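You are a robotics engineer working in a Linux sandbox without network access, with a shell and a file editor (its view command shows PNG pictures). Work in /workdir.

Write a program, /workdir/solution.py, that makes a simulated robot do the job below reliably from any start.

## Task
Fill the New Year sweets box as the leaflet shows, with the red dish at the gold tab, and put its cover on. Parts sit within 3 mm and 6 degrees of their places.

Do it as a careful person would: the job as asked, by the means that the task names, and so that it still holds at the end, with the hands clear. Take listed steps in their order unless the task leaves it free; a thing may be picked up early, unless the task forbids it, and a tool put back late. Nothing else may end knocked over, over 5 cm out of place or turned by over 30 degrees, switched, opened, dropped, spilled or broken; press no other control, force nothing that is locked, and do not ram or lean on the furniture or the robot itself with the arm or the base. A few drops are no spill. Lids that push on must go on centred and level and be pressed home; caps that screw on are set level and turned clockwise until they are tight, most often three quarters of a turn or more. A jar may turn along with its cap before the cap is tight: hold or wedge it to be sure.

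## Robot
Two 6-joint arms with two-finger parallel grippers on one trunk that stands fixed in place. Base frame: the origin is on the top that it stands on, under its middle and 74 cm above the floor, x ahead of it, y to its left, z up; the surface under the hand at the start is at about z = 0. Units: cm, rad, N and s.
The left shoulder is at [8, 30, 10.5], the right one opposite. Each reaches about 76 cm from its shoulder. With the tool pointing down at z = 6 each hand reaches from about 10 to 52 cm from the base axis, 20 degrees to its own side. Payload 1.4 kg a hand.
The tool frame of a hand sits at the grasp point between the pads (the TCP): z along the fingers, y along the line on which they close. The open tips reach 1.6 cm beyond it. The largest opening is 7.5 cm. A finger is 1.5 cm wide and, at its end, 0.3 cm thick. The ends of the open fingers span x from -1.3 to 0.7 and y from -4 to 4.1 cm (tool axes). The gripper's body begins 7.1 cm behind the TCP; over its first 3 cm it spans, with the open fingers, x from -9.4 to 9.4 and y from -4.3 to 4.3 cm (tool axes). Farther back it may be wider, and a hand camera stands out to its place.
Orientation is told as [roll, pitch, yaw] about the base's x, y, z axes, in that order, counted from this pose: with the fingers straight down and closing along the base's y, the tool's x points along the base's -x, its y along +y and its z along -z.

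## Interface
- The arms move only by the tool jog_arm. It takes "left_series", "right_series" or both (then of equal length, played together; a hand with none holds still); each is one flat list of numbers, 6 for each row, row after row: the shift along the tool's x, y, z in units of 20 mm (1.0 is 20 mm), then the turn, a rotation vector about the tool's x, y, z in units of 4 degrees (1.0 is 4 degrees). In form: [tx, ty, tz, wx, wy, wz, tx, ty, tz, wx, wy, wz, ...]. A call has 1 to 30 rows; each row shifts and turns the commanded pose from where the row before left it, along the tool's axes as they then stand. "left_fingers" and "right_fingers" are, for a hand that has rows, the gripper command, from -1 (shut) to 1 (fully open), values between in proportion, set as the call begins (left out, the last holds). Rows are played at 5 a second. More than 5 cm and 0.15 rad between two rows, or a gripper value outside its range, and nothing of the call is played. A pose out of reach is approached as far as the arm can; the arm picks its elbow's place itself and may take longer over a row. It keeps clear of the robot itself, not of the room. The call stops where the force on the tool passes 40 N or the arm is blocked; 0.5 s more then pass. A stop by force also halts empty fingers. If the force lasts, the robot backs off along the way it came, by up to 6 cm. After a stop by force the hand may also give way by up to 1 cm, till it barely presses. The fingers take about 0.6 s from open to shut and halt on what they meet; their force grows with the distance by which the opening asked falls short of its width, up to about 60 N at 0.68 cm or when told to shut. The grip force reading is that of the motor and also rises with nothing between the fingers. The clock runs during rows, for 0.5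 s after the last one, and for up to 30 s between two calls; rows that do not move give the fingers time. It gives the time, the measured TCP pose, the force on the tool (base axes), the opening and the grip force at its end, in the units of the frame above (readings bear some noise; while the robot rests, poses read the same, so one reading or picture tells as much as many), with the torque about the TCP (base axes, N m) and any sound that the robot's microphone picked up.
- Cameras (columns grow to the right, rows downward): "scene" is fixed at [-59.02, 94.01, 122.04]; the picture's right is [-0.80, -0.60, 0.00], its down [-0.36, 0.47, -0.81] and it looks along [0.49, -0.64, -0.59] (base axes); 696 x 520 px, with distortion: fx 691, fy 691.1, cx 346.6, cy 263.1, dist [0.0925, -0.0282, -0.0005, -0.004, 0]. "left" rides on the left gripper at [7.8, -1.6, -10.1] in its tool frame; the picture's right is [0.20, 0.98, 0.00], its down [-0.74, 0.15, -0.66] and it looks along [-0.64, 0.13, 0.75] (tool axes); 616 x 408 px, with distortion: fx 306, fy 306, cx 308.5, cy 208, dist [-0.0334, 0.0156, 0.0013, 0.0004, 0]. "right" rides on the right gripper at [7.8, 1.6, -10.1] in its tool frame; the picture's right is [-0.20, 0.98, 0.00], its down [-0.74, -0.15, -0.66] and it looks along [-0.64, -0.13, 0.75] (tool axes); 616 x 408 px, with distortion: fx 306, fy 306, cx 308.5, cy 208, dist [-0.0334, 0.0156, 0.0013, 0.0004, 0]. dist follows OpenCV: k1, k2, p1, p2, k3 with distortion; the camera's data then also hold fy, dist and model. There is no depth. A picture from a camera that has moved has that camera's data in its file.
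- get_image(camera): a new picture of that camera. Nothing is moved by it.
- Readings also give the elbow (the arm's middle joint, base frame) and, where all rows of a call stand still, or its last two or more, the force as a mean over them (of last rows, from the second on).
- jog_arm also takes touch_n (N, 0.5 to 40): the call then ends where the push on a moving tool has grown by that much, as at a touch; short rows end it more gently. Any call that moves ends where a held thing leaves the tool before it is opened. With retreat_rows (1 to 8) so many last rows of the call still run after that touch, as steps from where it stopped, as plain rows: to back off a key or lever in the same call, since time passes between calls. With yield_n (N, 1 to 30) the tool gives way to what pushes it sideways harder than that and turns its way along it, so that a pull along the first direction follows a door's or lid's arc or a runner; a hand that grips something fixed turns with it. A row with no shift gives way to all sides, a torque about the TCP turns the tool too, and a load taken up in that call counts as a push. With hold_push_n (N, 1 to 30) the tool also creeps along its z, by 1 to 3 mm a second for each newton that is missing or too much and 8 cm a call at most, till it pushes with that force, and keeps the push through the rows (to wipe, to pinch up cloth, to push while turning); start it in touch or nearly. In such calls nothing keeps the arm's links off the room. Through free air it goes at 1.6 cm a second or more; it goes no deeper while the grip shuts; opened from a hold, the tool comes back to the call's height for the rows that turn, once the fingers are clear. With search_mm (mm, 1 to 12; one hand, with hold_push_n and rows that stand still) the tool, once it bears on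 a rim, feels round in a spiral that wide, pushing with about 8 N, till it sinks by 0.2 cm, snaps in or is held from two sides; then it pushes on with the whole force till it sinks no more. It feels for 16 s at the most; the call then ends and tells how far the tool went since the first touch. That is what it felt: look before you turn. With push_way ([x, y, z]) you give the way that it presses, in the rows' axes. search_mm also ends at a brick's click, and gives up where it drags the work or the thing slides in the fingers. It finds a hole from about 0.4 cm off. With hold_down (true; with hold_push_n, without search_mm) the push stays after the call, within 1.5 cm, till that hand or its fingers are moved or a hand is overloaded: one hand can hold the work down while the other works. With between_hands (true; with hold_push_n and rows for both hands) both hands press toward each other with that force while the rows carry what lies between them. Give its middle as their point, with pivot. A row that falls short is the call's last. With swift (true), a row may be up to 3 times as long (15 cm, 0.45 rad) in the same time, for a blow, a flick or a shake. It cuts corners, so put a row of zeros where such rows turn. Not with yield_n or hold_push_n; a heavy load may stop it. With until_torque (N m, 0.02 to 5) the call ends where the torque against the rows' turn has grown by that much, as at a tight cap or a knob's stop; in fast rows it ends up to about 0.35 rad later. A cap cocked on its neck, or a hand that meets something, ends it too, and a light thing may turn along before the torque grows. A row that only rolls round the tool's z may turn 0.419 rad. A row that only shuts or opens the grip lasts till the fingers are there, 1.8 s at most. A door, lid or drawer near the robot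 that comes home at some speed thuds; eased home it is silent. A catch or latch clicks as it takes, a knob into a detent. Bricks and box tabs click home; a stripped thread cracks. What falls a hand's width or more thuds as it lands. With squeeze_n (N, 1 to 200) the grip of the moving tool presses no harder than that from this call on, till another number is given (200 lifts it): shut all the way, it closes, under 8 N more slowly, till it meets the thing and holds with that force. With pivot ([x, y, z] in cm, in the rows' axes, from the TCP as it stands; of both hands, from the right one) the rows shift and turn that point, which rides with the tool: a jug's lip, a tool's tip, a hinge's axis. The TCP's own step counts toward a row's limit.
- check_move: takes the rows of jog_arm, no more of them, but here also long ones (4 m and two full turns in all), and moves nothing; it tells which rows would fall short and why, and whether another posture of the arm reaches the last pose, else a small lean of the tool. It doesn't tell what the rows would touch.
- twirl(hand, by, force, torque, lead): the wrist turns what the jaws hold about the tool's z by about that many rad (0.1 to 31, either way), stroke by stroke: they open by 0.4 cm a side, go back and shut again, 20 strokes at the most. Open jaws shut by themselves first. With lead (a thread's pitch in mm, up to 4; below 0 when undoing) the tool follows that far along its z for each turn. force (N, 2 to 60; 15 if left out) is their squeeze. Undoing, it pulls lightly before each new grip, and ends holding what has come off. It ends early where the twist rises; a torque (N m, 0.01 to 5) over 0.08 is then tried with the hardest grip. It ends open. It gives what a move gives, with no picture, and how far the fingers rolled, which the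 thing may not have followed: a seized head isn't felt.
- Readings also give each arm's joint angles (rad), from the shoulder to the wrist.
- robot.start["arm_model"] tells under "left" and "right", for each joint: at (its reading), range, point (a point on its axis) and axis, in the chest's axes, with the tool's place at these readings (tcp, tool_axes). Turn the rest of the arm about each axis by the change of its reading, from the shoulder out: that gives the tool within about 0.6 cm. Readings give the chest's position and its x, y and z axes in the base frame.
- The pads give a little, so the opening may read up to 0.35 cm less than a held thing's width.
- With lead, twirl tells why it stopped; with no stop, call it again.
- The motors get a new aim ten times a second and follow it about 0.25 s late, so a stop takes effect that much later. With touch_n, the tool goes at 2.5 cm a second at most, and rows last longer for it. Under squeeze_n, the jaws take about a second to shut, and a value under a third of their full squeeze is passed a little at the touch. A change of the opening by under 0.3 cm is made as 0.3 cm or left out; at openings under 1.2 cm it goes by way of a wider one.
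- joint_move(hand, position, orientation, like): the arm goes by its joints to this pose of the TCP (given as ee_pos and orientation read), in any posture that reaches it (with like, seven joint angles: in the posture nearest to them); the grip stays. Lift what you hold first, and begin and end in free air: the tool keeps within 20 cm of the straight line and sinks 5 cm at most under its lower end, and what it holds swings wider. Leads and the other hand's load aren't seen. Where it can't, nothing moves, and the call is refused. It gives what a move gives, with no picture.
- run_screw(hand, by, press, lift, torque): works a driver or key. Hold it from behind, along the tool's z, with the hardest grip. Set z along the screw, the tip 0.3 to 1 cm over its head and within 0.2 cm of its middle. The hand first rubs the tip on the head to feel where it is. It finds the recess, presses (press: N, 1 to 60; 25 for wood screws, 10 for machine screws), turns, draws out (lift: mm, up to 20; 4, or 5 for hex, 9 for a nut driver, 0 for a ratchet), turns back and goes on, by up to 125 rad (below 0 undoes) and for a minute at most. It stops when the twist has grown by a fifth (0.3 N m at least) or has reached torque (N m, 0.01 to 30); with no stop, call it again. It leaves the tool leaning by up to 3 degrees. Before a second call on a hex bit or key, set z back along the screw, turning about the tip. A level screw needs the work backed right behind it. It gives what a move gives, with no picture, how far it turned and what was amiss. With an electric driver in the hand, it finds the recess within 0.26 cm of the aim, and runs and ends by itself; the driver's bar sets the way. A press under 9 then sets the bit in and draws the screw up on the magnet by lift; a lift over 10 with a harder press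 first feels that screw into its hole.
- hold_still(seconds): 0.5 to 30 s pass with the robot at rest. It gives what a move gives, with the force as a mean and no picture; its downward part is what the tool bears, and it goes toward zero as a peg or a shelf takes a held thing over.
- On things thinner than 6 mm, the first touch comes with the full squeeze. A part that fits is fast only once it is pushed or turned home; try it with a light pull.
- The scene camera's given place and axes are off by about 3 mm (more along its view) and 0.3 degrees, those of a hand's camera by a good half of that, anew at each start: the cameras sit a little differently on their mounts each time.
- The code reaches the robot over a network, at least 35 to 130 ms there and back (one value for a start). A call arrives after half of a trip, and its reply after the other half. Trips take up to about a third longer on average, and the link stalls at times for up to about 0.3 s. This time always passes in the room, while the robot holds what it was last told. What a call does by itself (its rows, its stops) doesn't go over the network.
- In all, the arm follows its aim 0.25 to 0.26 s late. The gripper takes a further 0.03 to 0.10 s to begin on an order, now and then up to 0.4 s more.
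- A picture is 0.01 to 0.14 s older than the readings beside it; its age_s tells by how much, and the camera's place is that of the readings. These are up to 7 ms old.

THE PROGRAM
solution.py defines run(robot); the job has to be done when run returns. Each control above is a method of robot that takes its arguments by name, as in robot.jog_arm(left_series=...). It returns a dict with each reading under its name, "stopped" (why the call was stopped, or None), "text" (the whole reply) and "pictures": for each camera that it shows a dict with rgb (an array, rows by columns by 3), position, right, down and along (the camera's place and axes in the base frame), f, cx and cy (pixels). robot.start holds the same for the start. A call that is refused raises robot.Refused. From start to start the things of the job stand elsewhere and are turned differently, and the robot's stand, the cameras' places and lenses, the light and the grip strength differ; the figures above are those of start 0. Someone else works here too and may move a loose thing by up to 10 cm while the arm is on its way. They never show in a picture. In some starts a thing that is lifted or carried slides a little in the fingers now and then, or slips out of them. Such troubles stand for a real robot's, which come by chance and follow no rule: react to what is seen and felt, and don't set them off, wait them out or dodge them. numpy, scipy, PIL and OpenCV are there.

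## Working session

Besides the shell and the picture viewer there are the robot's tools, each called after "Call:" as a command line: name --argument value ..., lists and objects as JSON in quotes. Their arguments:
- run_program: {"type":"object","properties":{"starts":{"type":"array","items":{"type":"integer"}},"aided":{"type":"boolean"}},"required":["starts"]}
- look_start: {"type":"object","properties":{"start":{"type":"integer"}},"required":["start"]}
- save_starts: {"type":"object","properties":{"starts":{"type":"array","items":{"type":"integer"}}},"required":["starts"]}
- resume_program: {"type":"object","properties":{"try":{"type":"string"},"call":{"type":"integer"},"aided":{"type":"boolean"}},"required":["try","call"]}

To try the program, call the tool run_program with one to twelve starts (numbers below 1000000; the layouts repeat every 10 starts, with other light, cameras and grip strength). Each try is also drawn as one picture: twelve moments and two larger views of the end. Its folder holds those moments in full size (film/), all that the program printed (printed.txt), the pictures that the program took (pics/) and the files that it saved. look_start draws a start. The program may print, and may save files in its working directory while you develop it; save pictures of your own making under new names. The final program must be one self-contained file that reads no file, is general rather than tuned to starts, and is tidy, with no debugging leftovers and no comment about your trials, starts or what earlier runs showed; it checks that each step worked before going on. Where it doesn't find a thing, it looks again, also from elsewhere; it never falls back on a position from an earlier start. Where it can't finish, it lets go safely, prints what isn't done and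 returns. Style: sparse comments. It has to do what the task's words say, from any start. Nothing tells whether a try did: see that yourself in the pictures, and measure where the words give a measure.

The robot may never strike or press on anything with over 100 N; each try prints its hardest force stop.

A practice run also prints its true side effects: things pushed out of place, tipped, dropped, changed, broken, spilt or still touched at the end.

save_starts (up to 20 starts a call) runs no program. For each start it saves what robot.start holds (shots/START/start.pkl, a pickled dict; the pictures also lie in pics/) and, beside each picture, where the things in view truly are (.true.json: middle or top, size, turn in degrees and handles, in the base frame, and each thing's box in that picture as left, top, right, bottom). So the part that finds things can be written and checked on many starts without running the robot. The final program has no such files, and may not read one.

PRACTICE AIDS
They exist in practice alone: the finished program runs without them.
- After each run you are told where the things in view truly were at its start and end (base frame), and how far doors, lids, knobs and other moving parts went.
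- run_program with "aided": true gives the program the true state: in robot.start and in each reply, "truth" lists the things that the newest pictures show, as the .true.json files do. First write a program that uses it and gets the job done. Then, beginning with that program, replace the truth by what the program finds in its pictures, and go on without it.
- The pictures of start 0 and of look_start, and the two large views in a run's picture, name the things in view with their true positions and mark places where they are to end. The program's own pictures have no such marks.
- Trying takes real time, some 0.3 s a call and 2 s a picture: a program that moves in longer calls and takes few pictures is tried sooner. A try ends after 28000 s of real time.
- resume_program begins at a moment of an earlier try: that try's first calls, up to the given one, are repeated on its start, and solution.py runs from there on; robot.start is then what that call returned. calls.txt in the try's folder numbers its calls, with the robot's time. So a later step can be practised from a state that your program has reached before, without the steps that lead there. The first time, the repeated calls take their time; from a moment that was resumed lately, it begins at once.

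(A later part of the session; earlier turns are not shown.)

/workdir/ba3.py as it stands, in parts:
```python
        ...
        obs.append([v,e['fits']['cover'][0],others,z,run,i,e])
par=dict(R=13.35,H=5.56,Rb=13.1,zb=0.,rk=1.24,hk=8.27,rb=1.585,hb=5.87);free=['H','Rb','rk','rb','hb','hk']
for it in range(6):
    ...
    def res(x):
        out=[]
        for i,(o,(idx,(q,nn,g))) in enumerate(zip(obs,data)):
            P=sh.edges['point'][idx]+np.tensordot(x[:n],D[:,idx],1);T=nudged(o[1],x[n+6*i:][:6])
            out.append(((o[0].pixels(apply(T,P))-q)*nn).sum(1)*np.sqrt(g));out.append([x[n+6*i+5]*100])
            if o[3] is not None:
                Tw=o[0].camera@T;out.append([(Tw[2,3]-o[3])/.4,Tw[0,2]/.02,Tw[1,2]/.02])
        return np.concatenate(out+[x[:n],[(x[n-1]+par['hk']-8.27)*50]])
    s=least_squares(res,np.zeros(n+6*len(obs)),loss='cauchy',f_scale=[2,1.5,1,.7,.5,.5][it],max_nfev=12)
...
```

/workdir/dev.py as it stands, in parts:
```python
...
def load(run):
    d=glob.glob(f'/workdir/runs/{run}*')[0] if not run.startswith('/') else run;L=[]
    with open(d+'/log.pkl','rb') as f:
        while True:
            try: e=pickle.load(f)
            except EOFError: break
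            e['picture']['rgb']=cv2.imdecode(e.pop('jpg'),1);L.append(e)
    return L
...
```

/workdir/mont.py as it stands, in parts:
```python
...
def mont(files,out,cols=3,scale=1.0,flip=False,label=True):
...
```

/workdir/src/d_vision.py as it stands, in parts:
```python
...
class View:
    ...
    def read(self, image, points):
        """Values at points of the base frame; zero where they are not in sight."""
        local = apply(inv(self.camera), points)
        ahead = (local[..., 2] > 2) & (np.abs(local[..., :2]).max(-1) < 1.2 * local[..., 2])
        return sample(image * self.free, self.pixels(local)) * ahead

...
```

```bash
cd /workdir; cat mont.py; python3 -c "
from mont import mont
import cv2
ims=[cv2.imread('runs/013_start5/film/'+f) for f in ('06_175s.png','07_222s.png','08_274s.png','11_494s.png')]
mont(ims,'/tmp/a.png',2)
"; sed -n 1,400p runs/013_start5/calls.txt | awk '{print}' | grep -n "2[0-4][0-9]\.[0-9]" | head -50 | cut -c1-200; grep -n "" runs/013_start5/debug.txt | sed -n '/STATE pink/,/STATE white/p' | cut -c1-200 | tail -22
```

```text
import sys,cv2,numpy as np
def mont(files,out,cols=3,scale=1.0,flip=False,label=True):
    ims=[]
    for f in files:
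        im=cv2.imread(f) if isinstance(f,str) else f
        if flip: im=np.ascontiguousarray(im[::-1,::-1])
        if scale!=1: im=cv2.resize(im,None,fx=scale,fy=scale,interpolation=cv2.INTER_CUBIC if scale>1 else cv2.INTER_AREA)
        if label and isinstance(f,str): cv2.putText(im,f.split('/')[-1][:-4],(4,14),0,0.5,(255,0,255),1)
        ims.append(im)
    h=max(i.shape[0] for i in ims);w=max(i.shape[1] for i in ims)
    rows=(len(ims)+cols-1)//cols
    M=np.zeros((rows*h,cols*w,3),np.uint8)
    for k,i in enumerate(ims):
        M[k//cols*h:k//cols*h+i.shape[0],k%cols*w:k%cols*w+i.shape[1]]=i
    cv2.imwrite(out,M)
if __name__=='__main__':
    mont(sys.argv[5:],sys.argv[1],int(sys.argv[2]),float(sys.argv[3]),bool(int(sys.argv[4])))
148:148 201.1 s jog_arm
149:149 202.4 s jog_arm
150:150 203.8 s jog_arm
151:151 203.8 s get_image
152:152 205.3 s jog_arm
153:153 206.6 s jog_arm
154:154 206.7 s get_image
155:155 208.1 s jog_arm
156:156 209.3 s jog_arm
157:157 210.5 s jog_arm
158:158 210.5 s get_image
159:159 212.5 s jog_arm
160:160 214.5 s jog_arm
161:161 214.5 s get_image
162:162 215.2 s check_move
163:163 215.2 s check_move
164:164 215.3 s check_move
165:165 221.8 s jog_arm
166:166 224.2 s jog_arm
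167:167 224.2 s get_image
168:168 226.1 s jog_arm
169:169 227.5 s jog_arm
170:170 228.8 s jog_arm
171:171 230.2 s jog_arm
172:172 231.9 s jog_arm
173:173 233.9 s jog_arm
174:174 233.9 s get_image
175:175 234.3 s check_move
176:176 240.9 s jog_arm
177:177 241.7 s jog_arm
178:178 241.7 s get_image
179:179 242.2 s check_move
180:180 245.4 s jog_arm
181:181 245.4 s get_image
182:182 247.0 s jog_arm
183:183 248.3 s jog_arm
184:184 248.4 s get_image
185:185 249.9 s jog_arm
165:LOOK 39 t 199.4 tcp [ 27.14 -20.8    8.45] pink:0.87/106 box:0.81/224
166:  arrive [3.55 0.5  0.91] [ 4.56 -6.39 -1.44 -3.09  6.48 10.99]
167:  arrive [ 1.39  0.6  -2.15] [ 4.5  -0.65 -0.96 -9.21  6.8  11.53]
168:  arrive [ 0.38  0.11 -1.55] [  4.81   2.87   0.35 -12.49   7.42  10.95]
169:  follow pink ['0.83/104']
170:LOOK 40 t 203.8 tcp [ 26.95 -20.67   7.75] pink:0.83/104 box:0.80/212
171:insert 4.7 0 [ 0.63 -0.5  35.45] [-0.03  0.13  0.35] 0.26
172:  lower 0.95 [-0.5   0.44  1.44] [-0.4, 0.4, -0.3] 0.26
173:  lower 0.0 [-0.3   0.79  0.66] [-0.3, 0.0, -1.1] 0.26
174:  follow pink ['0.85/106']
175:LOOK 41 t 206.6 tcp [ 26.86 -20.7    5.92] pink:0.85/106 box:0.81/196
176:insert 2.65 0 [ 0.66  0.32 16.57] [-0.49  0.45  0.28] 0.26
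177:  lower 1.22 [ 0.12 -0.29  0.55] [-1.0, 0.3, -1.0] 0.26
178:  lower 0.61 [-0.43 -0.9   0.57] [0.3, 0.5, -1.5] 0.26
179:  lower 0.0 [0.73 0.26 1.52] [0.8, 0.9, 3.2] 0.26
180:  follow pink ['0.81/89']
181:LOOK 42 t 210.5 tcp [ 26.99 -20.71   4.27] pink:0.81/89 box:0.73/165
182:bottom [-0.15 -0.14  1.15] [0.05 0.13 0.19]
183:  as seated pink 0.86/106 0.84/105
184:seated? pink [ 0.29 -0.08  0.36] [-0.11 -0.02  0.42]
185:LOOK 43 t 214.5 tcp [ 26.78 -20.9    8.54] box:0.83/246 pink:0.86/106
186:STATE white clock 214.5 pictures 43
```

View /tmp/a.png

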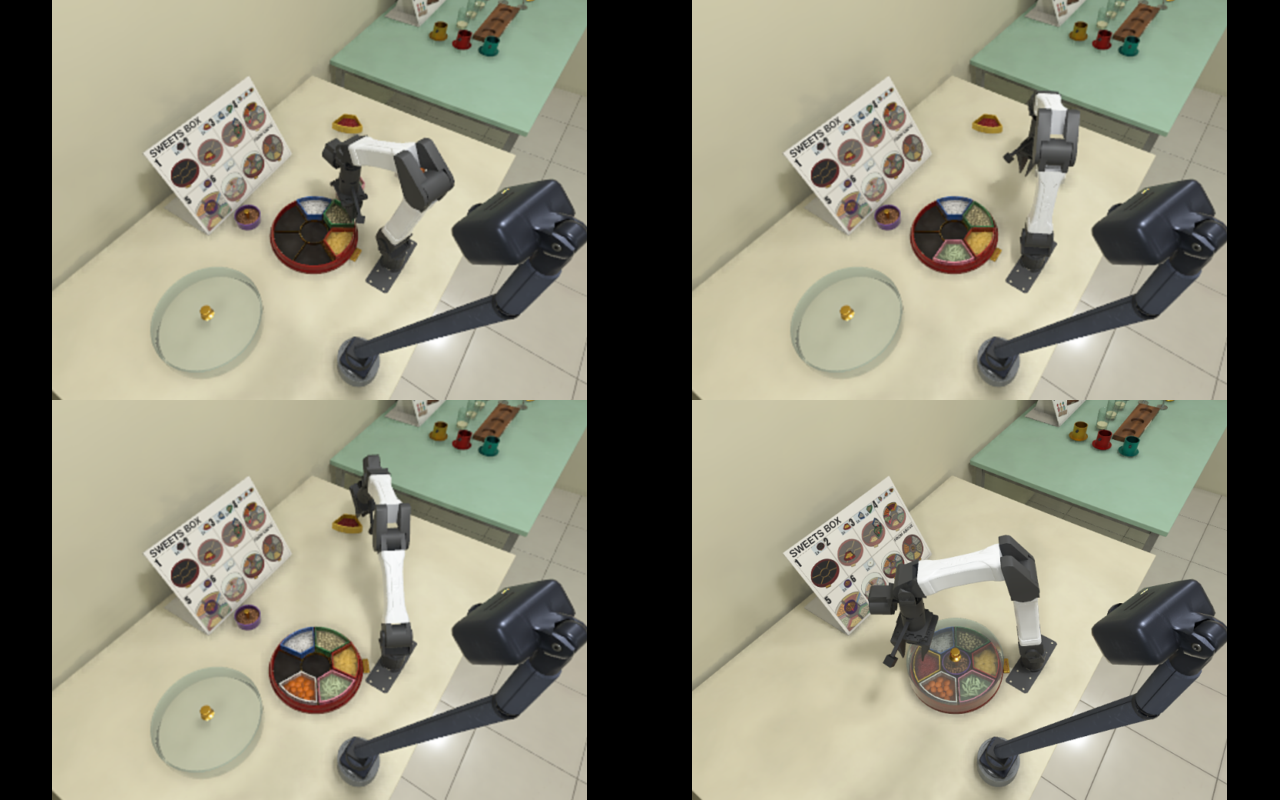

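```bash
cd /workdir; cat runs/013_start5/printed.txt | head -40; grep -n "" runs/013_start5/debug.txt | sed -n '/STATE yellow/,$p' | cut -c1-200
```

```text
228:STATE yellow clock 261.9 pictures 52
229:plan yellow 8 direct inf
230:  staged 6.49
231:LOOK 53 t 270.8 tcp [ 42.96 -74.1    7.87] yellow:0.67/95
232:pick yellow [ 0.08 -0.11  0.12  0.    0.    0.01] grasp [0.13 4.35 3.47] 36.0 lean 0.2
233:  arrive [-3.    3.33 -4.63] [  9.06  -9.53  24.01 -12.07   9.78   7.48]
234:  arrive [-0.37 -2.31  5.89] [ 6.29 -7.05  3.82  1.51  6.5   2.29]
235:  lower 1.99 [-1.05 -0.76 -3.82] [0.6, -1.0, -0.1] 2.05
236:  lower 1.0 [-1.19 -0.66 -2.47] [1.0, -1.2, -0.4] 2.05
237:  lower 0.0 [-0.54 -1.46  1.21] [0.8, -1.2, 2.8] 2.05
238:gripped 0.26 60.2 [0.3, -1.2, 0.5] [ 0.75 -1.26  1.4 ]
239:  follow yellow ['0.48/52', '0.46/54', '0.43/50']
240:LOOK 54 t 281.1 tcp [ 42.87 -74.29   8.52] yellow:0.46/54
241:in hand [ 0.3  -0.41  1.91] [ 1.25  0.78 -7.71] 0.26
242:  follow yellow ['0.44/52', '0.66/71']
243:LOOK 55 t 285.2 tcp [ 30.93 -60.3    7.54] yellow:0.66/71
244:  arrive [-4.44  1.93 -4.93] [ 1.17  2.38  7.03 12.1   5.99 -5.79]
245:  lower 0.6 [-2.33 -0.11  0.56] [0.2, -0.9, -1.6] 0.26
246:  lower 0.0 [ 1.39 -3.09  5.89] [-0.5, -0.8, 2.7] 0.26
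247:LOOK 56 t 293.2 tcp [ 31.61 -59.93   7.55] yellow:0.69/97
248:plan yellow 107 direct 2.37
249:LOOK 57 t 298.9 tcp [ 37.08 -61.94   7.71] yellow:0.85/106
250:pick yellow [ 0.42  0.12 -0.07  0.    0.   -0.02] grasp [-3.6  -0.1   3.25] 0.0 lean 0.21
251:  arrive [ 3.18 -2.74 -0.69] [-0.23 -2.21 15.74 -6.11  3.33 -6.39]
252:  arrive [ 2.03 -1.05  2.94] [  2.02  -9.28  18.96 -14.06   4.88  -0.77]
253:  lower 1.8 [ 1.61 -0.48  4.38] [-0.7, -0.3, -0.4] 2.05
254:TROUBLE yellow the fingers did not get down to it
255:LOOK 58 t 310.1 tcp [ 32.47 -55.84  13.57] yellow:0.79/116
256:plan yellow 107 direct 3.12
257:LOOK 59 t 314.0 tcp [ 36.51 -61.95   7.93] yellow:0.89/117
258:pick yellow [ 0.14  0.02 -0.06  0.    0.   -0.01] grasp [-3.6   0.25  3.38] 10.0 lean 0.32
259:  arrive [0.19 1.37 2.2 ] [  4.06 -12.82  18.44 -10.64   5.55   1.82]
260:  arrive [ 1.57 -0.35  1.66] [  6.54 -15.73  18.59 -14.88   8.77   5.5 ]
261:  lower 1.28 [0.   0.83 0.69] [-1.0, 0.3, 1.4] 2.05
262:  lower 0.0 [ 0.62 -1.04  3.1 ] [0.7, 0.6, -0.1] 2.05
263:gripped 0.26 59.9 [0.5, 0.6, 1.8] [ 0.52 -0.83  3.  ]
264:  follow yellow ['0.89/112']
265:LOOK 60 t 323.5 tcp [ 36.48 -61.96   8.65] yellow:0.89/112
266:in hand [-1.71  1.59  0.59] [ 0.01  0.31 -0.13] 0.26
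267:  follow yellow ['0.95/118']
268:LOOK 61 t 332.1 tcp [ 25.87 -12.49   8.58] yellow:0.95/118 box:0.71/243 purple:0.68/99
269:  arrive [-1.35  0.46  0.11] [ 8.55 -8.07 10.69 -2.81  5.78  8.87]
270:  arrive [-0.68 -0.07 -2.41] [ 9.95  1.13  8.58  0.67  6.44 10.7 ]
271:  arrive [ 0.26  0.35 -0.56] [ 9.58  3.22  8.21 -0.49  5.38 10.06]
272:  follow yellow ['0.86/107']
273:LOOK 62 t 336.5 tcp [ 26.12 -12.3    8.33] yellow:0.86/107 box:0.70/241 purple:0.63/91
274:insert 4.7 0 [ 0.27  1.84 37.04] [-0.21  0.15  0.3 ] 0.26
275:  arrive [-1.71 -0.66  1.4 ] [11.36 -2.2   9.41  3.55  5.94  7.99]
276:  arrive [0.13 0.33 2.12] [11.2  -6.11  7.05  6.13  4.93  9.88]
277:  follow yellow ['0.87/108']
278:LOOK 63 t 339.4 tcp [ 26.21 -12.39   8.52] yellow:0.87/108 box:0.70/249 purple:0.70/100
279:insert 4.7 1 [ 0.38  0.66 39.22] [-0.03 -0.26 -0.11] 0.26
280:  lower 1.13 [ 0.48 -0.26 -0.6 ] [-1.0, 0.1, -1.2] 0.26
281:  lower 0.0 [-0.18 -0.46 -1.6 ] [-0.7, 0.1, -0.4] 0.26
282:  follow yellow ['0.95/106']
283:LOOK 64 t 342.4 tcp [ 26.21 -12.47   6.14] yellow:0.95/106 box:0.72/239 purple:0.68/97
284:insert 2.65 0 [ 0.01 -0.41 15.2 ] [-0.03  0.35  0.02] 0.26
285:  lower 1.1 [ 0.32  0.22 -0.69] [-0.5, -0.1, -0.1] 0.26
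286:  lower 0.55 [ 0.06  0.28 -0.08] [-0.2, 0.0, -0.5] 0.26
287:  lower 0.0 [-0.19  0.14  1.52] [-1.2, 0.6, 1.0] 0.26
288:  follow yellow ['0.95/106']
289:LOOK 65 t 346.1 tcp [ 26.13 -12.43   4.64] yellow:0.95/106 box:0.71/241 purple:0.66/94
290:bottom [-0.6  -0.71  0.09] [-0.1   0.38 -0.21]
291:  as seated yellow 0.92/110 0.92/110
292:seated? yellow [-0.31 -0.54  0.08] [-0.1   0.02 -0.08]
293:LOOK 66 t 350.1 tcp [ 26.   -12.54   8.82] box:0.69/270 yellow:0.92/110 purple:0.70/101
294:STATE purple clock 350.1 pictures 66
295:plan purple 10 direct 1.53
296:LOOK 67 t 356.7 tcp [ 48.74 -17.54   8.94] purple:0.81/113
297:pick purple [-0.02 -0.   -0.07  0.01  0.    0.  ] grasp [-0.31 -0.26  4.61] 20.0 lean 0.35
298:  arrive [ 1.51 -0.25  4.9 ] [  9.01 -14.93  12.91  -4.7    4.57   6.74]
299:  arrive [ 1.81 -0.15  3.08] [  8.76 -19.47  12.36  -8.67   7.27   8.6 ]
300:  lower 1.81 [ 0.03 -0.02 -3.43] [-1.6, 0.3, 0.4] 3.46
301:  lower 0.9 [0.85 0.79 0.49] [0.2, 0.9, 1.2] 3.46
302:  lower 0.0 [-0.28  0.11  0.84] [-0.9, -0.1, 0.4] 3.46
303:gripped 1.5 59.6 [-0.2, 1.2, 3.3] [-0.4   0.2  -0.66]
304:  follow purple ['0.80/85']
305:LOOK 68 t 367.0 tcp [ 48.91 -17.86   8.87] purple:0.80/85
306:in hand [ 0.2  -0.31  1.84] [ 0.05 -0.13 -0.  ] 1.5
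307:  follow purple ['0.75/80']
308:LOOK 69 t 372.2 tcp [ 21.97 -15.37   9.75] purple:0.75/80 box:0.83/327
309:  arrive [-2.02 -1.13 -1.33] [12.65 -7.68  5.01  3.07  9.36 12.64]
310:  arrive [1.26 0.48 1.32] [10.58 -3.55 -1.69  6.29  7.84  9.61]
311:  arrive [-0.05 -0.11  1.05] [ 8.61 -4.9  -3.82  9.12  4.93  7.46]
312:  follow purple ['0.74/79']
313:LOOK 70 t 376.5 tcp [ 22.02 -15.57   9.33] purple:0.74/79 box:0.83/337
314:insert 4.7 0 [-1.71  1.25 38.14] [ 0.07  0.05 -0.  ] 1.5
315:  arrive [0.37 0.66 0.11] [10.63 -1.79 -6.32  9.39  7.01  9.66]
316:  follow purple ['0.75/80']
317:LOOK 71 t 378.1 tcp [ 22.13 -15.59   9.26] purple:0.75/80 box:0.83/338
318:insert 4.7 1 [-0.66  0.71 37.25] [-0.16 -0.03 -0.  ] 1.5
319:  lower 1.02 [-0.99 -0.33 -1.38] [0.4, 0.0, -0.9] 1.5
320:  lower 0.0 [-0.7  -0.24 -0.84] [-0.7, -0.4, -0.3] 1.5
321:  follow purple ['0.82/77']
322:LOOK 72 t 380.9 tcp [ 22.08 -15.66   7.1 ] purple:0.82/77 box:0.80/325
323:insert 2.65 0 [-1.24  0.01 15.6 ] [-0.07  0.18 -0.  ] 1.5
324:  arrive [-0.34  0.47 -2.44] [13.42 -0.7   2.5   0.13  7.99 12.56]
325:  arrive [-0.09  0.61  0.86] [13.14 -0.8   0.12  1.93  5.56 13.63]
326:  follow purple ['0.78/77']
327:LOOK 73 t 383.9 tcp [ 22.12 -15.57   7.25] purple:0.78/77 box:0.79/326
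328:insert 2.65 1 [-0.63  1.21 17.36] [0.24 0.21 0.  ] 1.5
329:  lower 1.27 [-1.13 -1.08 -1.16] [-0.2, -0.2, -0.2] 1.5
330:  lower 0.64 [-0.5  -0.25 -0.18] [0.0, 0.8, -0.7] 1.5
331:  lower 0.0 [-0.15 -0.19  2.67] [-0.9, -0.1, 3.4] 1.5
332:  follow purple ['0.85/78']
333:LOOK 74 t 387.6 tcp [ 22.08 -15.73   5.64] purple:0.85/78 box:0.77/300
334:bottom [-0.67 -0.45  1.09] [0.14 0.04 0.  ]
335:  as seated purple 0.91/112 0.90/113
336:seated? purple [0.38 0.05 0.67] [0.08 0.18 0.  ]
337:LOOK 75 t 391.6 tcp [ 22.04 -15.84   9.8 ] box:0.81/351 purple:0.91/112
338:STATE cover clock 391.6 pictures 75
339:plan cover 6 direct 2.32
340:LOOK 76 t 396.9 tcp [35.54 12.14 12.58] cover:0.74/94
341:pick cover [-0.08  0.34  0.35 -0.02 -0.02 -0.  ] grasp [-0.21  0.57  8.12] 36.0 lean 1.47
342:  arrive [ 2.    0.77 -3.79] [12.7   7.75 -0.45 -0.33 10.82  9.57]
343:  arrive [1.54 0.81 2.89] [11.95  7.85 -7.09  1.29 11.43  7.85]
344:  lower 1.79 [-0.77 -1.56 -2.01] [0.3, 0.7, 0.5] 4.99
345:  lower 0.9 [ 0.21 -0.97  2.45] [0.4, 1.6, 0.1] 4.99
346:  lower 0.0 [ 0.76 -0.11  4.42] [1.1, 0.3, 0.1] 4.99
347:gripped 2.53 59.7 [0.2, 0.5, 2.6] [ 1.07 -0.2   4.39]
348:  follow cover ['0.55/62', '0.53/61', '0.54/61']
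349:LOOK 77 t 407.5 tcp [34.96 11.1  14.71] cover:0.55/62
350:in hand [-0.72  0.49  1.12] [-0.64 -0.34 -0.  ] 2.53
351:  follow cover ['0.70/79']
352:LOOK 78 t 412.8 tcp [ 21.65 -15.96  14.99] cover:0.70/79 box:0.66/351
353:  arrive [-5.22 -2.38 -5.28] [14.65  8.79  1.76 16.16 11.06 11.94]
354:  arrive [-3.98 -3.57 -5.87] [11.66  9.76 10.75 26.47  9.05 12.83]
355:  arrive [-2.15 -2.06 -1.41] [12.13  7.06 12.88 34.42 11.13 13.01]
356:  follow cover ['0.47/54', '0.46/50', '0.45/46']
357:LOOK 79 t 417.1 tcp [ 22.16 -15.8   13.1 ] cover:0.47/54 box:0.69/383
358:insert 4.8 0 [-1.52  6.85 33.81] [2.68 1.08 0.  ] 2.53
359:  arrive [-1.63 -1.97 -1.36] [12.55  9.13 11.27 44.81 13.6  10.19]
360:  arrive [-0.03  0.5   0.56] [14.71  7.09 11.74 43.06 15.05 11.69]
361:  follow cover ['0.54/61', '0.52/59', '0.51/57']
362:LOOK 80 t 420.1 tcp [ 22.33 -15.63  13.33] cover:0.54/61 box:0.61/313
363:insert 4.8 1 [ 0.9   0.54 36.79] [ 0.08  0.04 -0.  ] 2.53
364:  lower 0.7 [-0.91 -0.08 -1.11] [0.2, -0.3, -1.9] 2.53
365:  lower 0.0 [-0.08  0.55 -0.06] [0.1, 1.3, -2.8] 2.53
366:  follow cover ['0.48/41', '0.47/41', '0.47/42']
367:LOOK 81 t 422.7 tcp [ 22.34 -15.66  11.89] cover:0.48/41 box:0.62/346
368:insert 3.5 0 [ 0.66  2.04 22.77] [ 0.79  0.09 -0.  ] 2.53
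369:  arrive [ 0.41 -0.16 -0.51] [13.84 10.85 11.65 44.05 14.19 10.77]
370:  follow cover ['0.49/41', '0.45/38', '0.48/41']
371:LOOK 82 t 424.3 tcp [ 22.42 -15.73  11.79] cover:0.49/41 box:0.64/357
372:insert 3.5 1 [-0.01  0.71 21.89] [ 0.26 -0.1  -0.  ] 2.53
373:  lower 0.84 [-0.15 -0.34 -0.67] [0.6, 0.5, -2.8] 2.53
374:  lower 0.0 [-0.97 -0.92 -1.74] [-0.3, 0.5, -3.3] 2.53
375:  follow cover ['0.44/33', '0.46/35', '0.45/34']
376:  sought box ['0.59/358', '0.03/20', '0.02/14', '0.02/12', '0.59/360']
377:LOOK 83 t 426.9 tcp [ 22.27 -15.83   9.92] cover:0.46/35 box:0.59/360
378:insert 1.75 0 [ 1.66 -2.79  1.29] [-0.77 -0.98 -0.  ] 2.53
379:  arrive [ 0.15  0.82 -0.65] [12.95 11.41 14.96 39.31 10.61  9.49]
380:  follow cover ['0.41/31', '0.44/33', '0.41/31']
381:LOOK 84 t 429.4 tcp [ 22.1  -15.92  10.25] cover:0.44/33 box:0.62/374
382:insert 1.75 1 [-0.08  2.3   5.46] [ 0.19  0.16 -0.  ] 2.53
383:  arrive [0.01 0.59 0.7 ] [17.39 10.9  13.82 38.93 15.45 13.25]
384:  follow cover ['0.53/40', '0.54/41', '0.53/40']
385:LOOK 85 t 431.1 tcp [ 22.19 -15.82  10.28] cover:0.54/41 box:0.62/368
386:insert 1.75 2 [-0.76  2.59  7.45] [-0.11  0.43  0.  ] 2.53
387:  arrive [-0.61 -0.94  0.19] [15.56  7.36 14.35 42.24 15.19 14.9 ]
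388:  arrive [-0.85 -0.08 -1.41] [15.94 13.96 12.34 46.47 13.36 13.7 ]
389:  arrive [-0.63 -0.46 -0.31] [15.38 11.51 13.99 47.59 12.96 15.17]
390:  follow cover ['0.48/36', '0.56/42', '0.49/37']
391:LOOK 86 t 435.5 tcp [ 22.28 -15.79  10.02] cover:0.56/42 box:0.61/366
392:insert 1.75 3 [ 1.84 -1.27  3.37] [-0.07 -0.74 -0.  ] 2.53
393:  arrive [1.31 1.72 1.85] [17.34 13.88 10.06 43.95 13.19 15.5 ]
394:  arrive [0.   0.24 0.42] [20.59 14.2   8.72 44.62 16.99 16.79]
395:  follow cover ['0.51/39', '0.59/45', '0.53/40']
396:LOOK 87 t 438.5 tcp [ 22.17 -15.92  10.27] cover:0.59/45 box:0.63/377
397:insert 1.75 4 [-1.28  3.03  7.35] [0.12 0.55 0.  ] 2.53
398:  lower 0.44 [-0.46 -1.03 -0.02] [-0.3, -0.2, -2.6] 2.53
399:  lower 0.0 [-0.   -1.06  0.79] [-1.0, -0.2, -0.5] 2.53
400:  follow cover ['0.51/39', '0.51/39', '0.59/44']
401:  sought box ['0.60/371', '0.03/19', '0.03/23', '0.03/17', '0.59/369']
402:LOOK 88 t 440.9 tcp [ 22.35 -15.89   9.44] cover:0.59/44 box:0.60/371
403:bottom [-1.15  2.83 -0.2 ] [0.38 0.11 0.  ]
404:  sought box ['0.49/179', '0.48/177']
405:  as seated cover 0.69/59 0.92/80
406:seated? cover [ 0.09  0.62 -0.77] [-0.4  -0.55 -0.  ]
407:LOOK 89 t 445.7 tcp [ 22.91 -15.48  14.56] cover:0.92/80
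408:STATE end clock 445.7 pictures 89
409:  sought box ['0.44/325', '0.12/90', '0.06/42', '0.45/329', '0.45/332']
410:  as seated cover 0.72/71 0.91/91
411:seated? cover [-2.59 -0.11 -2.28] [-0.77  0.28 -0.  ]
412:LOOK 90 t 450.1 tcp [ 21.14 -22.23  17.85] cover:0.91/91
413:  sought box ['0.57/411', '0.01/6', '0.01/9', '0.01/7', '0.57/414']
414:  as seated cover 0.67/60 0.91/82
415:seated? cover [-2.06  0.33 -2.12] [0.43 0.12 0.  ]
416:LOOK 91 t 458.7 tcp [ 15.83 -15.29  18.13] box:0.57/414 cover:0.91/82
417:  sought box ['0.54/105', '0.08/13']
418:  as seated cover 0.86/38 0.96/43
419:seated? cover [ 0.03  0.65 -0.11] [-0.01  0.02  0.  ]
420:LOOK 92 t 463.5 tcp [ 27.97 -10.49  13.1 ] box:0.54/105 cover:0.86/38
421:  sought box ['0.51/87', '0.14/15']
422:  as seated cover 0.85/50 0.97/57
423:seated? cover [ 0.59  1.32 -0.1 ] [-0.14  0.06  0.  ]
424:LOOK 93 t 465.5 tcp [ 25.39 -12.8   15.93] box:0.51/87 cover:0.85/50
425:  sought box ['0.48/310', '0.47/306']
426:  as seated cover 0.72/28 0.81/35
427:seated? cover [-0.7   1.76 -2.28] [-0.93 -0.15 -0.  ]
428:LOOK 94 t 469.6 tcp [ 28.55 -23.76  10.7 ] cover:0.81/35
429:  sought box ['0.47/274', '0.14/11']
430:  as seated cover 0.68/35 0.92/47
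431:seated? cover [-1.97 -0.19 -1.31] [0.03 0.16 0.  ]
432:LOOK 95 t 476.6 tcp [15.1  -7.84 10.79] cover:0.92/47
433:  sought box ['0.39/237', '0.02/9', '0.02/11', '0.01/9']
434:  as seated cover 0.80/61 0.92/69
435:seated? cover [-2.27  3.06 -0.39] [-0.15 -0.27 -0.  ]
436:LOOK 96 t 484.8 tcp [30.83 -7.9  10.77] cover:0.80/61
437:  sought box ['0.44/327', '0.44/328']
438:  as seated cover 0.75/52 0.84/59
439:seated? cover [-2.52  0.44 -0.28] [-0.14 -0.17  0.  ]
440:LOOK 97 t 494.3 tcp [30.89 -7.72 10.8 ] cover:0.75/52
```

```bash
cd /workdir; python3 -c "
import json
t=json.load(open('shots/5/pics/000_scene.true.json'))
t=t['things'] if isinstance(t,dict) else t
for o in t:
    if 'box' in o['name'] or 'peanut' in o['name']: print(o)
"; sed -i 's/z=FLANGE if .cover. in e\[.in_box.\] else 0/z=1.06 if e["n"]>20 and length((e["poses"]["cover"]-e["poses"]["box"])[:2,3])<3 else 0/' ba3.py; time python3 ba3.py 012_start1 012_start3 013_start5
```

```text
{'name': 'lacquer sweets box', 'centre': [29.1, -25.0, 1.5], 'size': [26.8, 28.6, 3.0], 'yaw': -86.0, 'tilt': 0, 'foot_top_z': [0.0, 3.0], 'box': [283, 256, 403, 356]}
{'name': 'peanut dish', 'centre': [50.0, -18.0, 2.5], 'size': [8.0, 8.0, 5.0], 'yaw': -92.0, 'tilt': 0, 'foot_top_z': [0.0, 5.0], 'handles': [[50.0, -18.0, 4.3]], 'box': [237, 266, 273, 300]}
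{'name': 'sweets box cover', 'centre': [36.3, 12.1, 4.2], 'size': [26.7, 26.7, 8.3], 'yaw': -67.0, 'tilt': 0, 'foot_top_z': [0.0, 8.3], 'handles': [[36.3, 12.1, 7.6]], 'box': [126, 346, 277, 494]}
{'R': 13.35, 'H': 5.664, 'Rb': 13.25, 'zb': 0.0, 'rk': 1.26, 'hk': 8.388, 'rb': 1.587, 'hb': 5.925} mad 0.272
{'R': 13.35, 'H': 5.653, 'Rb': 13.257, 'zb': 0.0, 'rk': 1.25, 'hk': 8.386, 'rb': 1.59, 'hb': 5.903} mad 0.241
{'R': 13.35, 'H': 5.665, 'Rb': 13.272, 'zb': 0.0, 'rk': 1.249, 'hk': 8.408, 'rb': 1.589, 'hb': 5.922} mad 0.232
{'R': 13.35, 'H': 5.655, 'Rb': 13.255, 'zb': 0.0, 'rk': 1.249, 'hk': 8.391, 'rb': 1.592, 'hb': 5.899} mad 0.219
{'R': 13.35, 'H': 5.67, 'Rb': 13.267, 'zb': 0.0, 'rk': 1.249, 'hk': 8.406, 'rb': 1.592, 'hb': 5.912} mad 0.215
{'R': 13.35, 'H': 5.657, 'Rb': 13.25, 'zb': 0.0, 'rk': 1.25, 'hk': 8.391, 'rb': 1.594, 'hb': 5.897} mad 0.203
012_start1 8 0 0.62 116 [41.09 18.55  0.04] [ 0.16 -1.38] tool  sd [0.44 0.73 0.29]
012_start1 68 0 0.69 128 [41.27 19.06  0.13] [ 0.04 -1.2 ] tool  sd [0.43 0.43 0.36]
012_start1 70 None 0.54 84 [40.54 17.43  5.77] [2.02 1.49] tool [-0.02 -0.07  0.7 ] sd [1.15 1.39 0.67]
012_start1 71 None 0.62 97 [ 26.38 -23.1    6.27] [3.  0.8] tool [ 0.09 -0.03  0.45] sd [0.88 1.09 0.49]
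012_start1 72 None 0.59 93 [ 27.68 -22.94   4.76] [-0.04 -0.26] tool [ 0.08 -0.04  0.44] sd [0.99 1.09 0.52]
012_start1 73 None 0.5 60 [ 27.76 -22.93   3.52] [-0.24 -0.41] tool [ 0.05 -0.03  0.46] sd [1.69 1.47 0.74]
012_start1 80 1.06 0.77 67 [ 27.44 -23.02   0.88] [ 0.2  -0.14] tool  sd [1.34 0.7  0.63]
012_start3 13 0 0.59 104 [35.94 12.35  0.24] [ 0.15 -0.86] tool  sd [0.32 0.48 0.29]
012_start3 72 0 0.73 139 [35.84 12.31  0.22] [ 0.12 -1.16] tool  sd [0.69 0.21 0.54]
012_start3 73 None 0.59 94 [35.11 11.02  6.38] [1.9  1.17] tool [0.13 0.01 0.62] sd [0.85 0.45 0.46]
012_start3 74 None 0.62 99 [ 29.17 -22.32   6.46] [2.64 0.98] tool [0.15 0.02 0.55] sd [0.97 0.36 0.5 ]
012_start3 75 None 0.67 106 [ 30.27 -22.27   4.59] [-0.69 -0.69] tool [0.14 0.02 0.56] sd [0.72 0.39 0.37]
012_start3 76 None 0.56 80 [ 30.02 -22.37   3.69] [ 0.07 -0.62] tool [0.15 0.01 0.55] sd [0.95 0.67 0.41]
012_start3 83 1.06 0.84 116 [ 30.16 -22.22   0.85] [ 0.05 -0.1 ] tool  sd [0.59 0.3  0.49]
013_start5 8 0 0.67 142 [35.61 12.38  0.1 ] [ 0.36 -1.5 ] tool  sd [0.56 0.27 0.63]
013_start5 76 0 0.73 140 [35.58 12.92  0.25] [ 0.22 -1.36] tool  sd [0.41 0.48 0.38]
013_start5 77 None 0.61 104 [35.03 11.57  6.08] [1.72 0.51] tool [ 0.08 -0.03  1.2 ] sd [0.42 0.83 0.46]
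013_start5 78 None 0.69 117 [ 21.73 -15.86   6.41] [2.15 1.99] tool [ 0.11 -0.02  1.11] sd [0.3  0.94 0.39]
013_start5 79 None 0.57 94 [ 22.18 -15.66   4.58] [2.27 1.59] tool [ 0.15 -0.01  1.03] sd [0.49 1.04 0.48]
013_start5 80 None 0.55 90 [ 22.61 -15.19   4.87] [ 0.39 -0.66] tool [ 0.16 -0.01  0.97] sd [0.27 1.27 0.73]
013_start5 89 1.06 0.87 107 [ 22.58 -15.4    0.94] [ 0.17 -0.56] tool  sd [0.24 0.83 0.67]
013_start5 90 1.06 0.81 127 [ 22.74 -15.25   0.86] [ 0.32 -0.5 ] tool  sd [0.93 0.99 0.52]
013_start5 91 1.06 0.78 116 [ 22.8  -15.35   0.86] [ 0.1  -0.25] tool  sd [0.67 0.38 0.49]
013_start5 92 1.06 1.0 43 [ 22.69 -15.47   0.88] [ 0.07 -0.83] tool  sd [56.87 17.16 10.72]
013_start5 93 1.06 0.98 58 [ 22.71 -15.39   0.88] [-0.02 -0.59] tool  sd [1.23 0.52 0.89]
013_start5 94 1.06 0.74 35 [ 22.62 -15.48   0.79] [ 0.89 -0.8 ] tool  sd [1.43 0.65 0.86]
013_start5 95 1.06 0.89 66 [ 22.65 -15.25   1.  ] [-0.33 -0.34] tool  sd [0.79 1.66 1.14]
013_start5 96 1.06 0.8 108 [ 22.77 -15.49   1.  ] [ 0.45 -0.06] tool  sd [0.64 0.61 0.33]
013_start5 97 1.06 0.79 94 [ 22.69 -15.49   0.95] [0.38 0.31] tool  sd [1.41 0.75 0.82]
real	0m27.771s
user	0m37.308s
sys	0m0.408s
```

View /tmp/a.png

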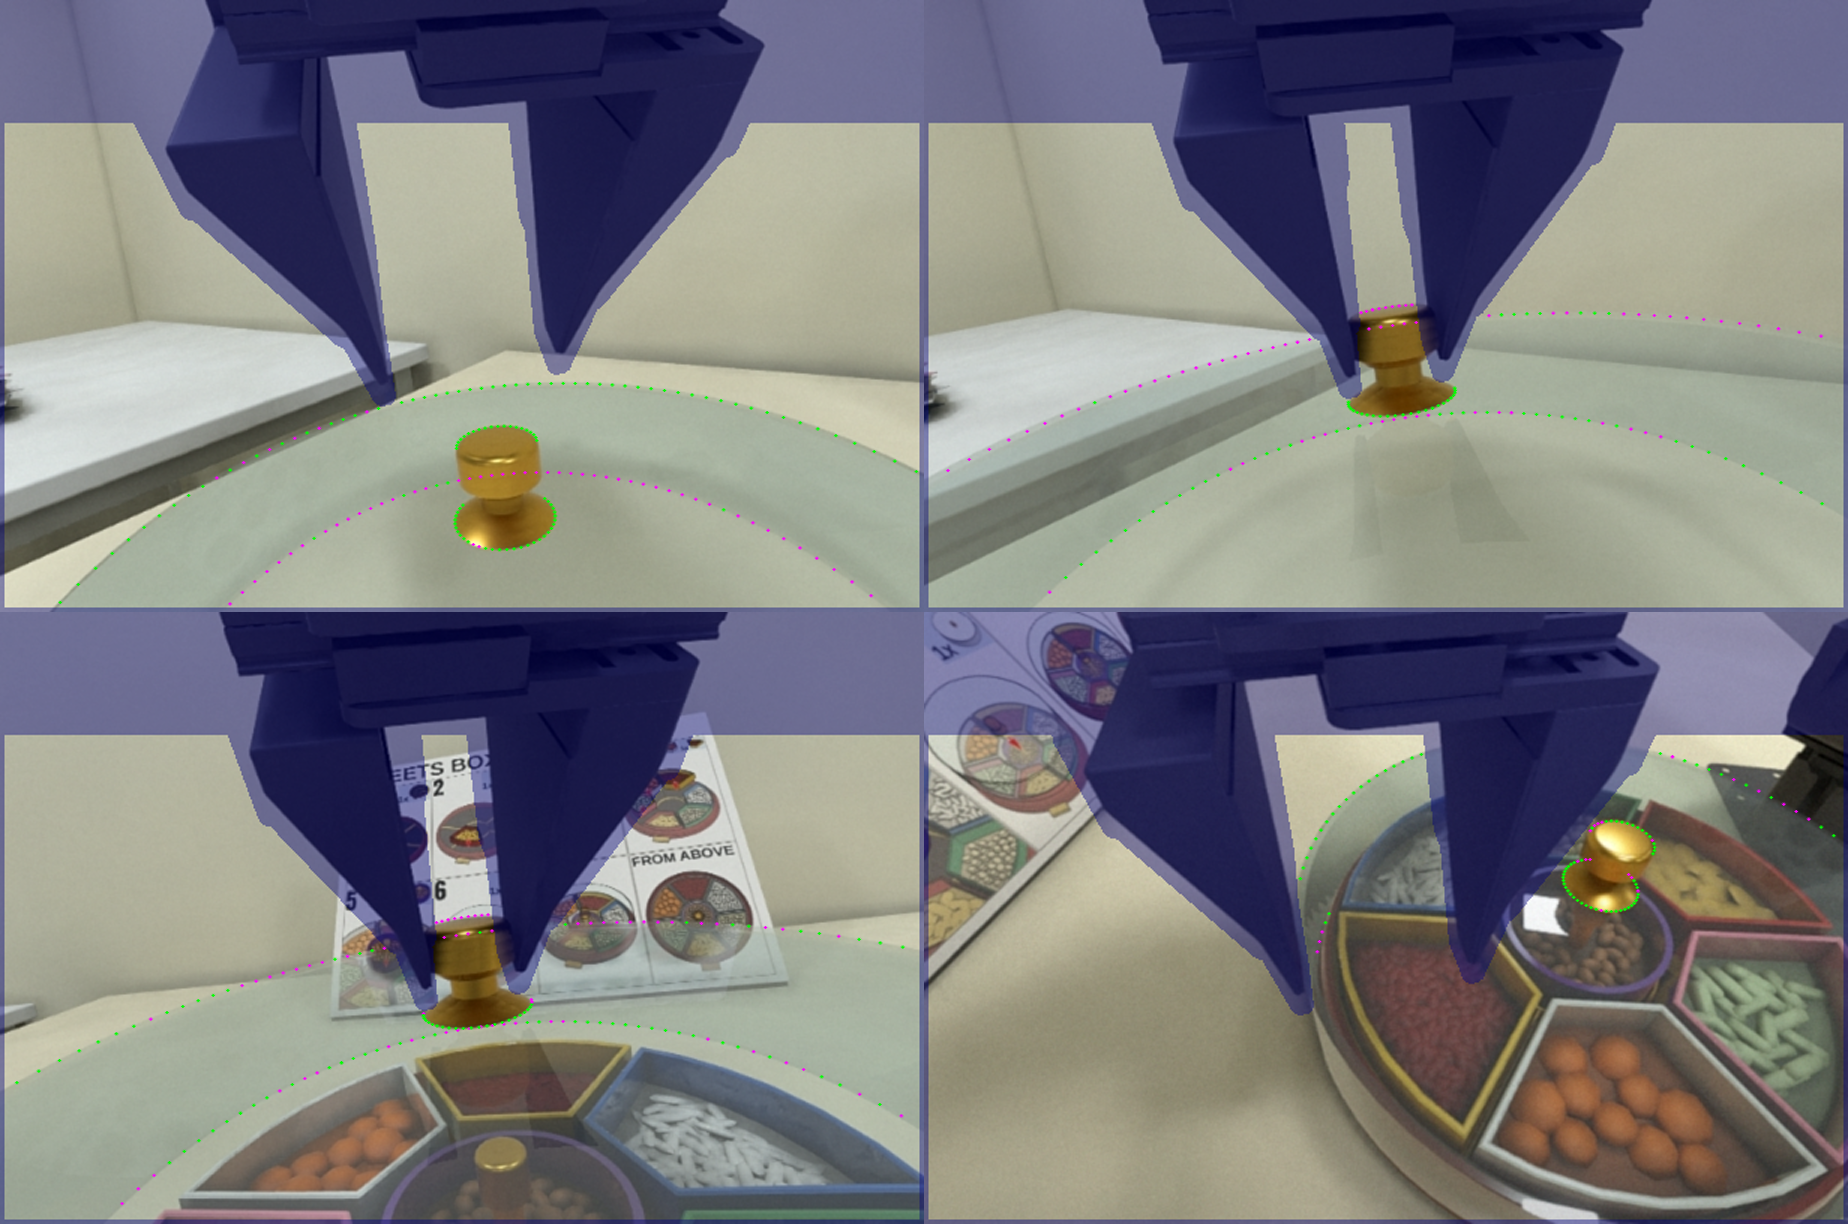

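```bash
cd /workdir; python3 - <<'E'
s=open('ba3.py').read()
s=s.replace("free=['H','Rb','rk','rb','hb','hk']","free=['H','Rb','rk','rb','hb','R']").replace("R=13.35,H=5.56,Rb=13.1,zb=0.,rk=1.24,hk=8.27,rb=1.585,hb=5.87","R=13.2,H=5.6,Rb=13.1,zb=0.,rk=1.24,hk=8.3,rb=1.575,hb=5.83").replace(",[(x[n-1]+par['hk']-8.27)*50]","").replace("/.4,Tw[0,2]/.02,Tw[1,2]/.02","/.1,Tw[0,2]/.005,Tw[1,2]/.005")
open('ba3.py','w').write(s)
E
python3 ba3.py 012_start1 012_start3 013_start5; python3 - <<'E'
from dev import *
for r in ('012_start1','012_start3','013_start5'):
    L=load(r);print(r,[ (i,e['poses']['box'][:3,3].round(2).tolist()) for i,e in enumerate(L) if e.get('held')=='cover'][1:3])
E
```

```text
{'R': 13.249, 'H': 5.61, 'Rb': 13.133, 'zb': 0.0, 'rk': 1.247, 'hk': 8.3, 'rb': 1.579, 'hb': 5.838} mad 0.265
{'R': 13.256, 'H': 5.593, 'Rb': 13.139, 'zb': 0.0, 'rk': 1.243, 'hk': 8.3, 'rb': 1.58, 'hb': 5.835} mad 0.248
{'R': 13.242, 'H': 5.594, 'Rb': 13.13, 'zb': 0.0, 'rk': 1.243, 'hk': 8.3, 'rb': 1.578, 'hb': 5.836} mad 0.244
{'R': 13.242, 'H': 5.587, 'Rb': 13.121, 'zb': 0.0, 'rk': 1.242, 'hk': 8.3, 'rb': 1.579, 'hb': 5.832} mad 0.23
{'R': 13.231, 'H': 5.596, 'Rb': 13.117, 'zb': 0.0, 'rk': 1.243, 'hk': 8.3, 'rb': 1.579, 'hb': 5.829} mad 0.219
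{'R': 13.24, 'H': 5.591, 'Rb': 13.115, 'zb': 0.0, 'rk': 1.243, 'hk': 8.3, 'rb': 1.581, 'hb': 5.828} mad 0.204
012_start1 8 0 0.61 114 [40.99 18.42  0.21] [ 0.15 -1.38] tool  sd [0.35 0.66 0.43]
012_start1 68 0 0.69 126 [41.18 18.98  0.27] [ 0.05 -1.18] tool  sd [0.4  0.53 0.28]
012_start1 70 None 0.54 84 [40.47 17.36  5.88] [2.05 1.51] tool [-0.01 -0.05  0.56] sd [1.11 1.29 0.61]
012_start1 71 None 0.61 95 [ 26.28 -23.11   6.38] [3.03 0.8 ] tool [ 0.09 -0.02  0.31] sd [1.01 1.24 0.65]
012_start1 72 None 0.58 91 [ 27.56 -22.96   4.87] [-0.01 -0.25] tool [ 0.09 -0.02  0.28] sd [0.87 1.1  0.5 ]
012_start1 73 None 0.51 60 [ 27.66 -22.95   3.62] [-0.23 -0.4 ] tool [ 0.05 -0.02  0.31] sd [1.1  1.46 0.63]
012_start1 80 1.06 0.76 66 [ 27.35 -23.03   1.02] [ 0.2  -0.14] tool  sd [1.3  0.29 0.59]
012_start3 13 0 0.57 100 [35.92 12.21  0.44] [ 0.16 -0.85] tool  sd [0.37 1.22 0.58]
012_start3 72 0 0.73 139 [35.77 12.23  0.37] [ 0.13 -1.16] tool  sd [0.81 0.3  0.76]
012_start3 73 None 0.59 94 [35.04 10.94  6.5 ] [1.92 1.19] tool [0.14 0.02 0.46] sd [0.86 0.57 0.43]
012_start3 74 None 0.61 97 [ 29.07 -22.34   6.58] [2.67 0.99] tool [0.17 0.04 0.4 ] sd [0.93 0.36 0.51]
012_start3 75 None 0.69 110 [ 30.16 -22.3    4.72] [-0.68 -0.68] tool [0.16 0.04 0.4 ] sd [0.73 0.45 0.4 ]
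012_start3 76 None 0.54 76 [ 29.94 -22.39   3.81] [ 0.   -0.62] tool [0.16 0.03 0.4 ] sd [1.12 0.58 0.48]
012_start3 83 1.06 0.84 116 [ 30.06 -22.25   1.01] [ 0.06 -0.09] tool  sd [0.66 0.64 0.78]
013_start5 8 0 0.67 142 [35.53 12.27  0.29] [ 0.36 -1.5 ] tool  sd [0.35 0.35 0.25]
013_start5 76 0 0.73 140 [35.52 12.84  0.4 ] [ 0.21 -1.37] tool  sd [0.33 0.51 0.46]
013_start5 77 None 0.62 106 [34.97 11.48  6.21] [1.73 0.53] tool [ 0.1  -0.02  1.03] sd [0.34 0.8  0.36]
013_start5 78 None 0.7 118 [ 21.64 -15.94   6.54] [2.19 2.02] tool [ 0.13 -0.01  0.94] sd [0.38 0.99 0.53]
013_start5 79 None 0.57 94 [ 22.09 -15.74   4.71] [2.29 1.62] tool [0.17 0.01 0.85] sd [0.33 1.12 0.51]
013_start5 80 None 0.55 90 [ 22.52 -15.27   4.99] [ 0.41 -0.63] tool [ 0.17 -0.    0.8 ] sd [0.34 1.3  0.72]
013_start5 89 1.06 0.87 108 [ 22.5  -15.47   1.09] [ 0.18 -0.55] tool  sd [0.48 0.66 0.38]
013_start5 90 1.06 0.82 129 [ 22.74 -15.38   1.09] [ 0.3  -0.51] tool  sd [0.95 0.9  1.66]
013_start5 91 1.06 0.78 115 [ 22.68 -15.31   1.11] [ 0.11 -0.26] tool  sd [0.61 0.58 0.9 ]
013_start5 92 1.06 0.86 43 [ 22.74 -15.32   1.02] [ 0.26 -0.21] tool  sd [49.56  6.22  6.22]
013_start5 93 1.06 0.98 58 [ 22.65 -15.43   1.05] [-0.03 -0.59] tool  sd [1.18 0.8  0.79]
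013_start5 94 1.06 0.75 36 [ 22.68 -15.62   0.99] [ 0.83 -0.81] tool  sd [1.46 0.43 0.66]
013_start5 95 1.06 0.87 64 [ 22.53 -15.15   1.19] [-0.3  -0.35] tool  sd [0.37 0.59 0.5 ]
013_start5 96 1.06 0.81 110 [ 22.88 -15.48   1.18] [ 0.46 -0.07] tool  sd [0.38 0.46 0.33]
013_start5 97 1.06 0.81 96 [ 22.74 -15.36   1.13] [0.34 0.25] tool  sd [0.74 0.85 1.08]
012_start1 [(70, [27.53, -22.97, 0.0]), (71, [27.53, -22.97, 0.0])]
012_start3 [(74, [30.05, -22.22, 0.0]), (75, [30.05, -22.22, 0.0])]
013_start5 [(78, [22.54, -15.22, 0.0]), (79, [22.56, -15.24, 0.0])]
```

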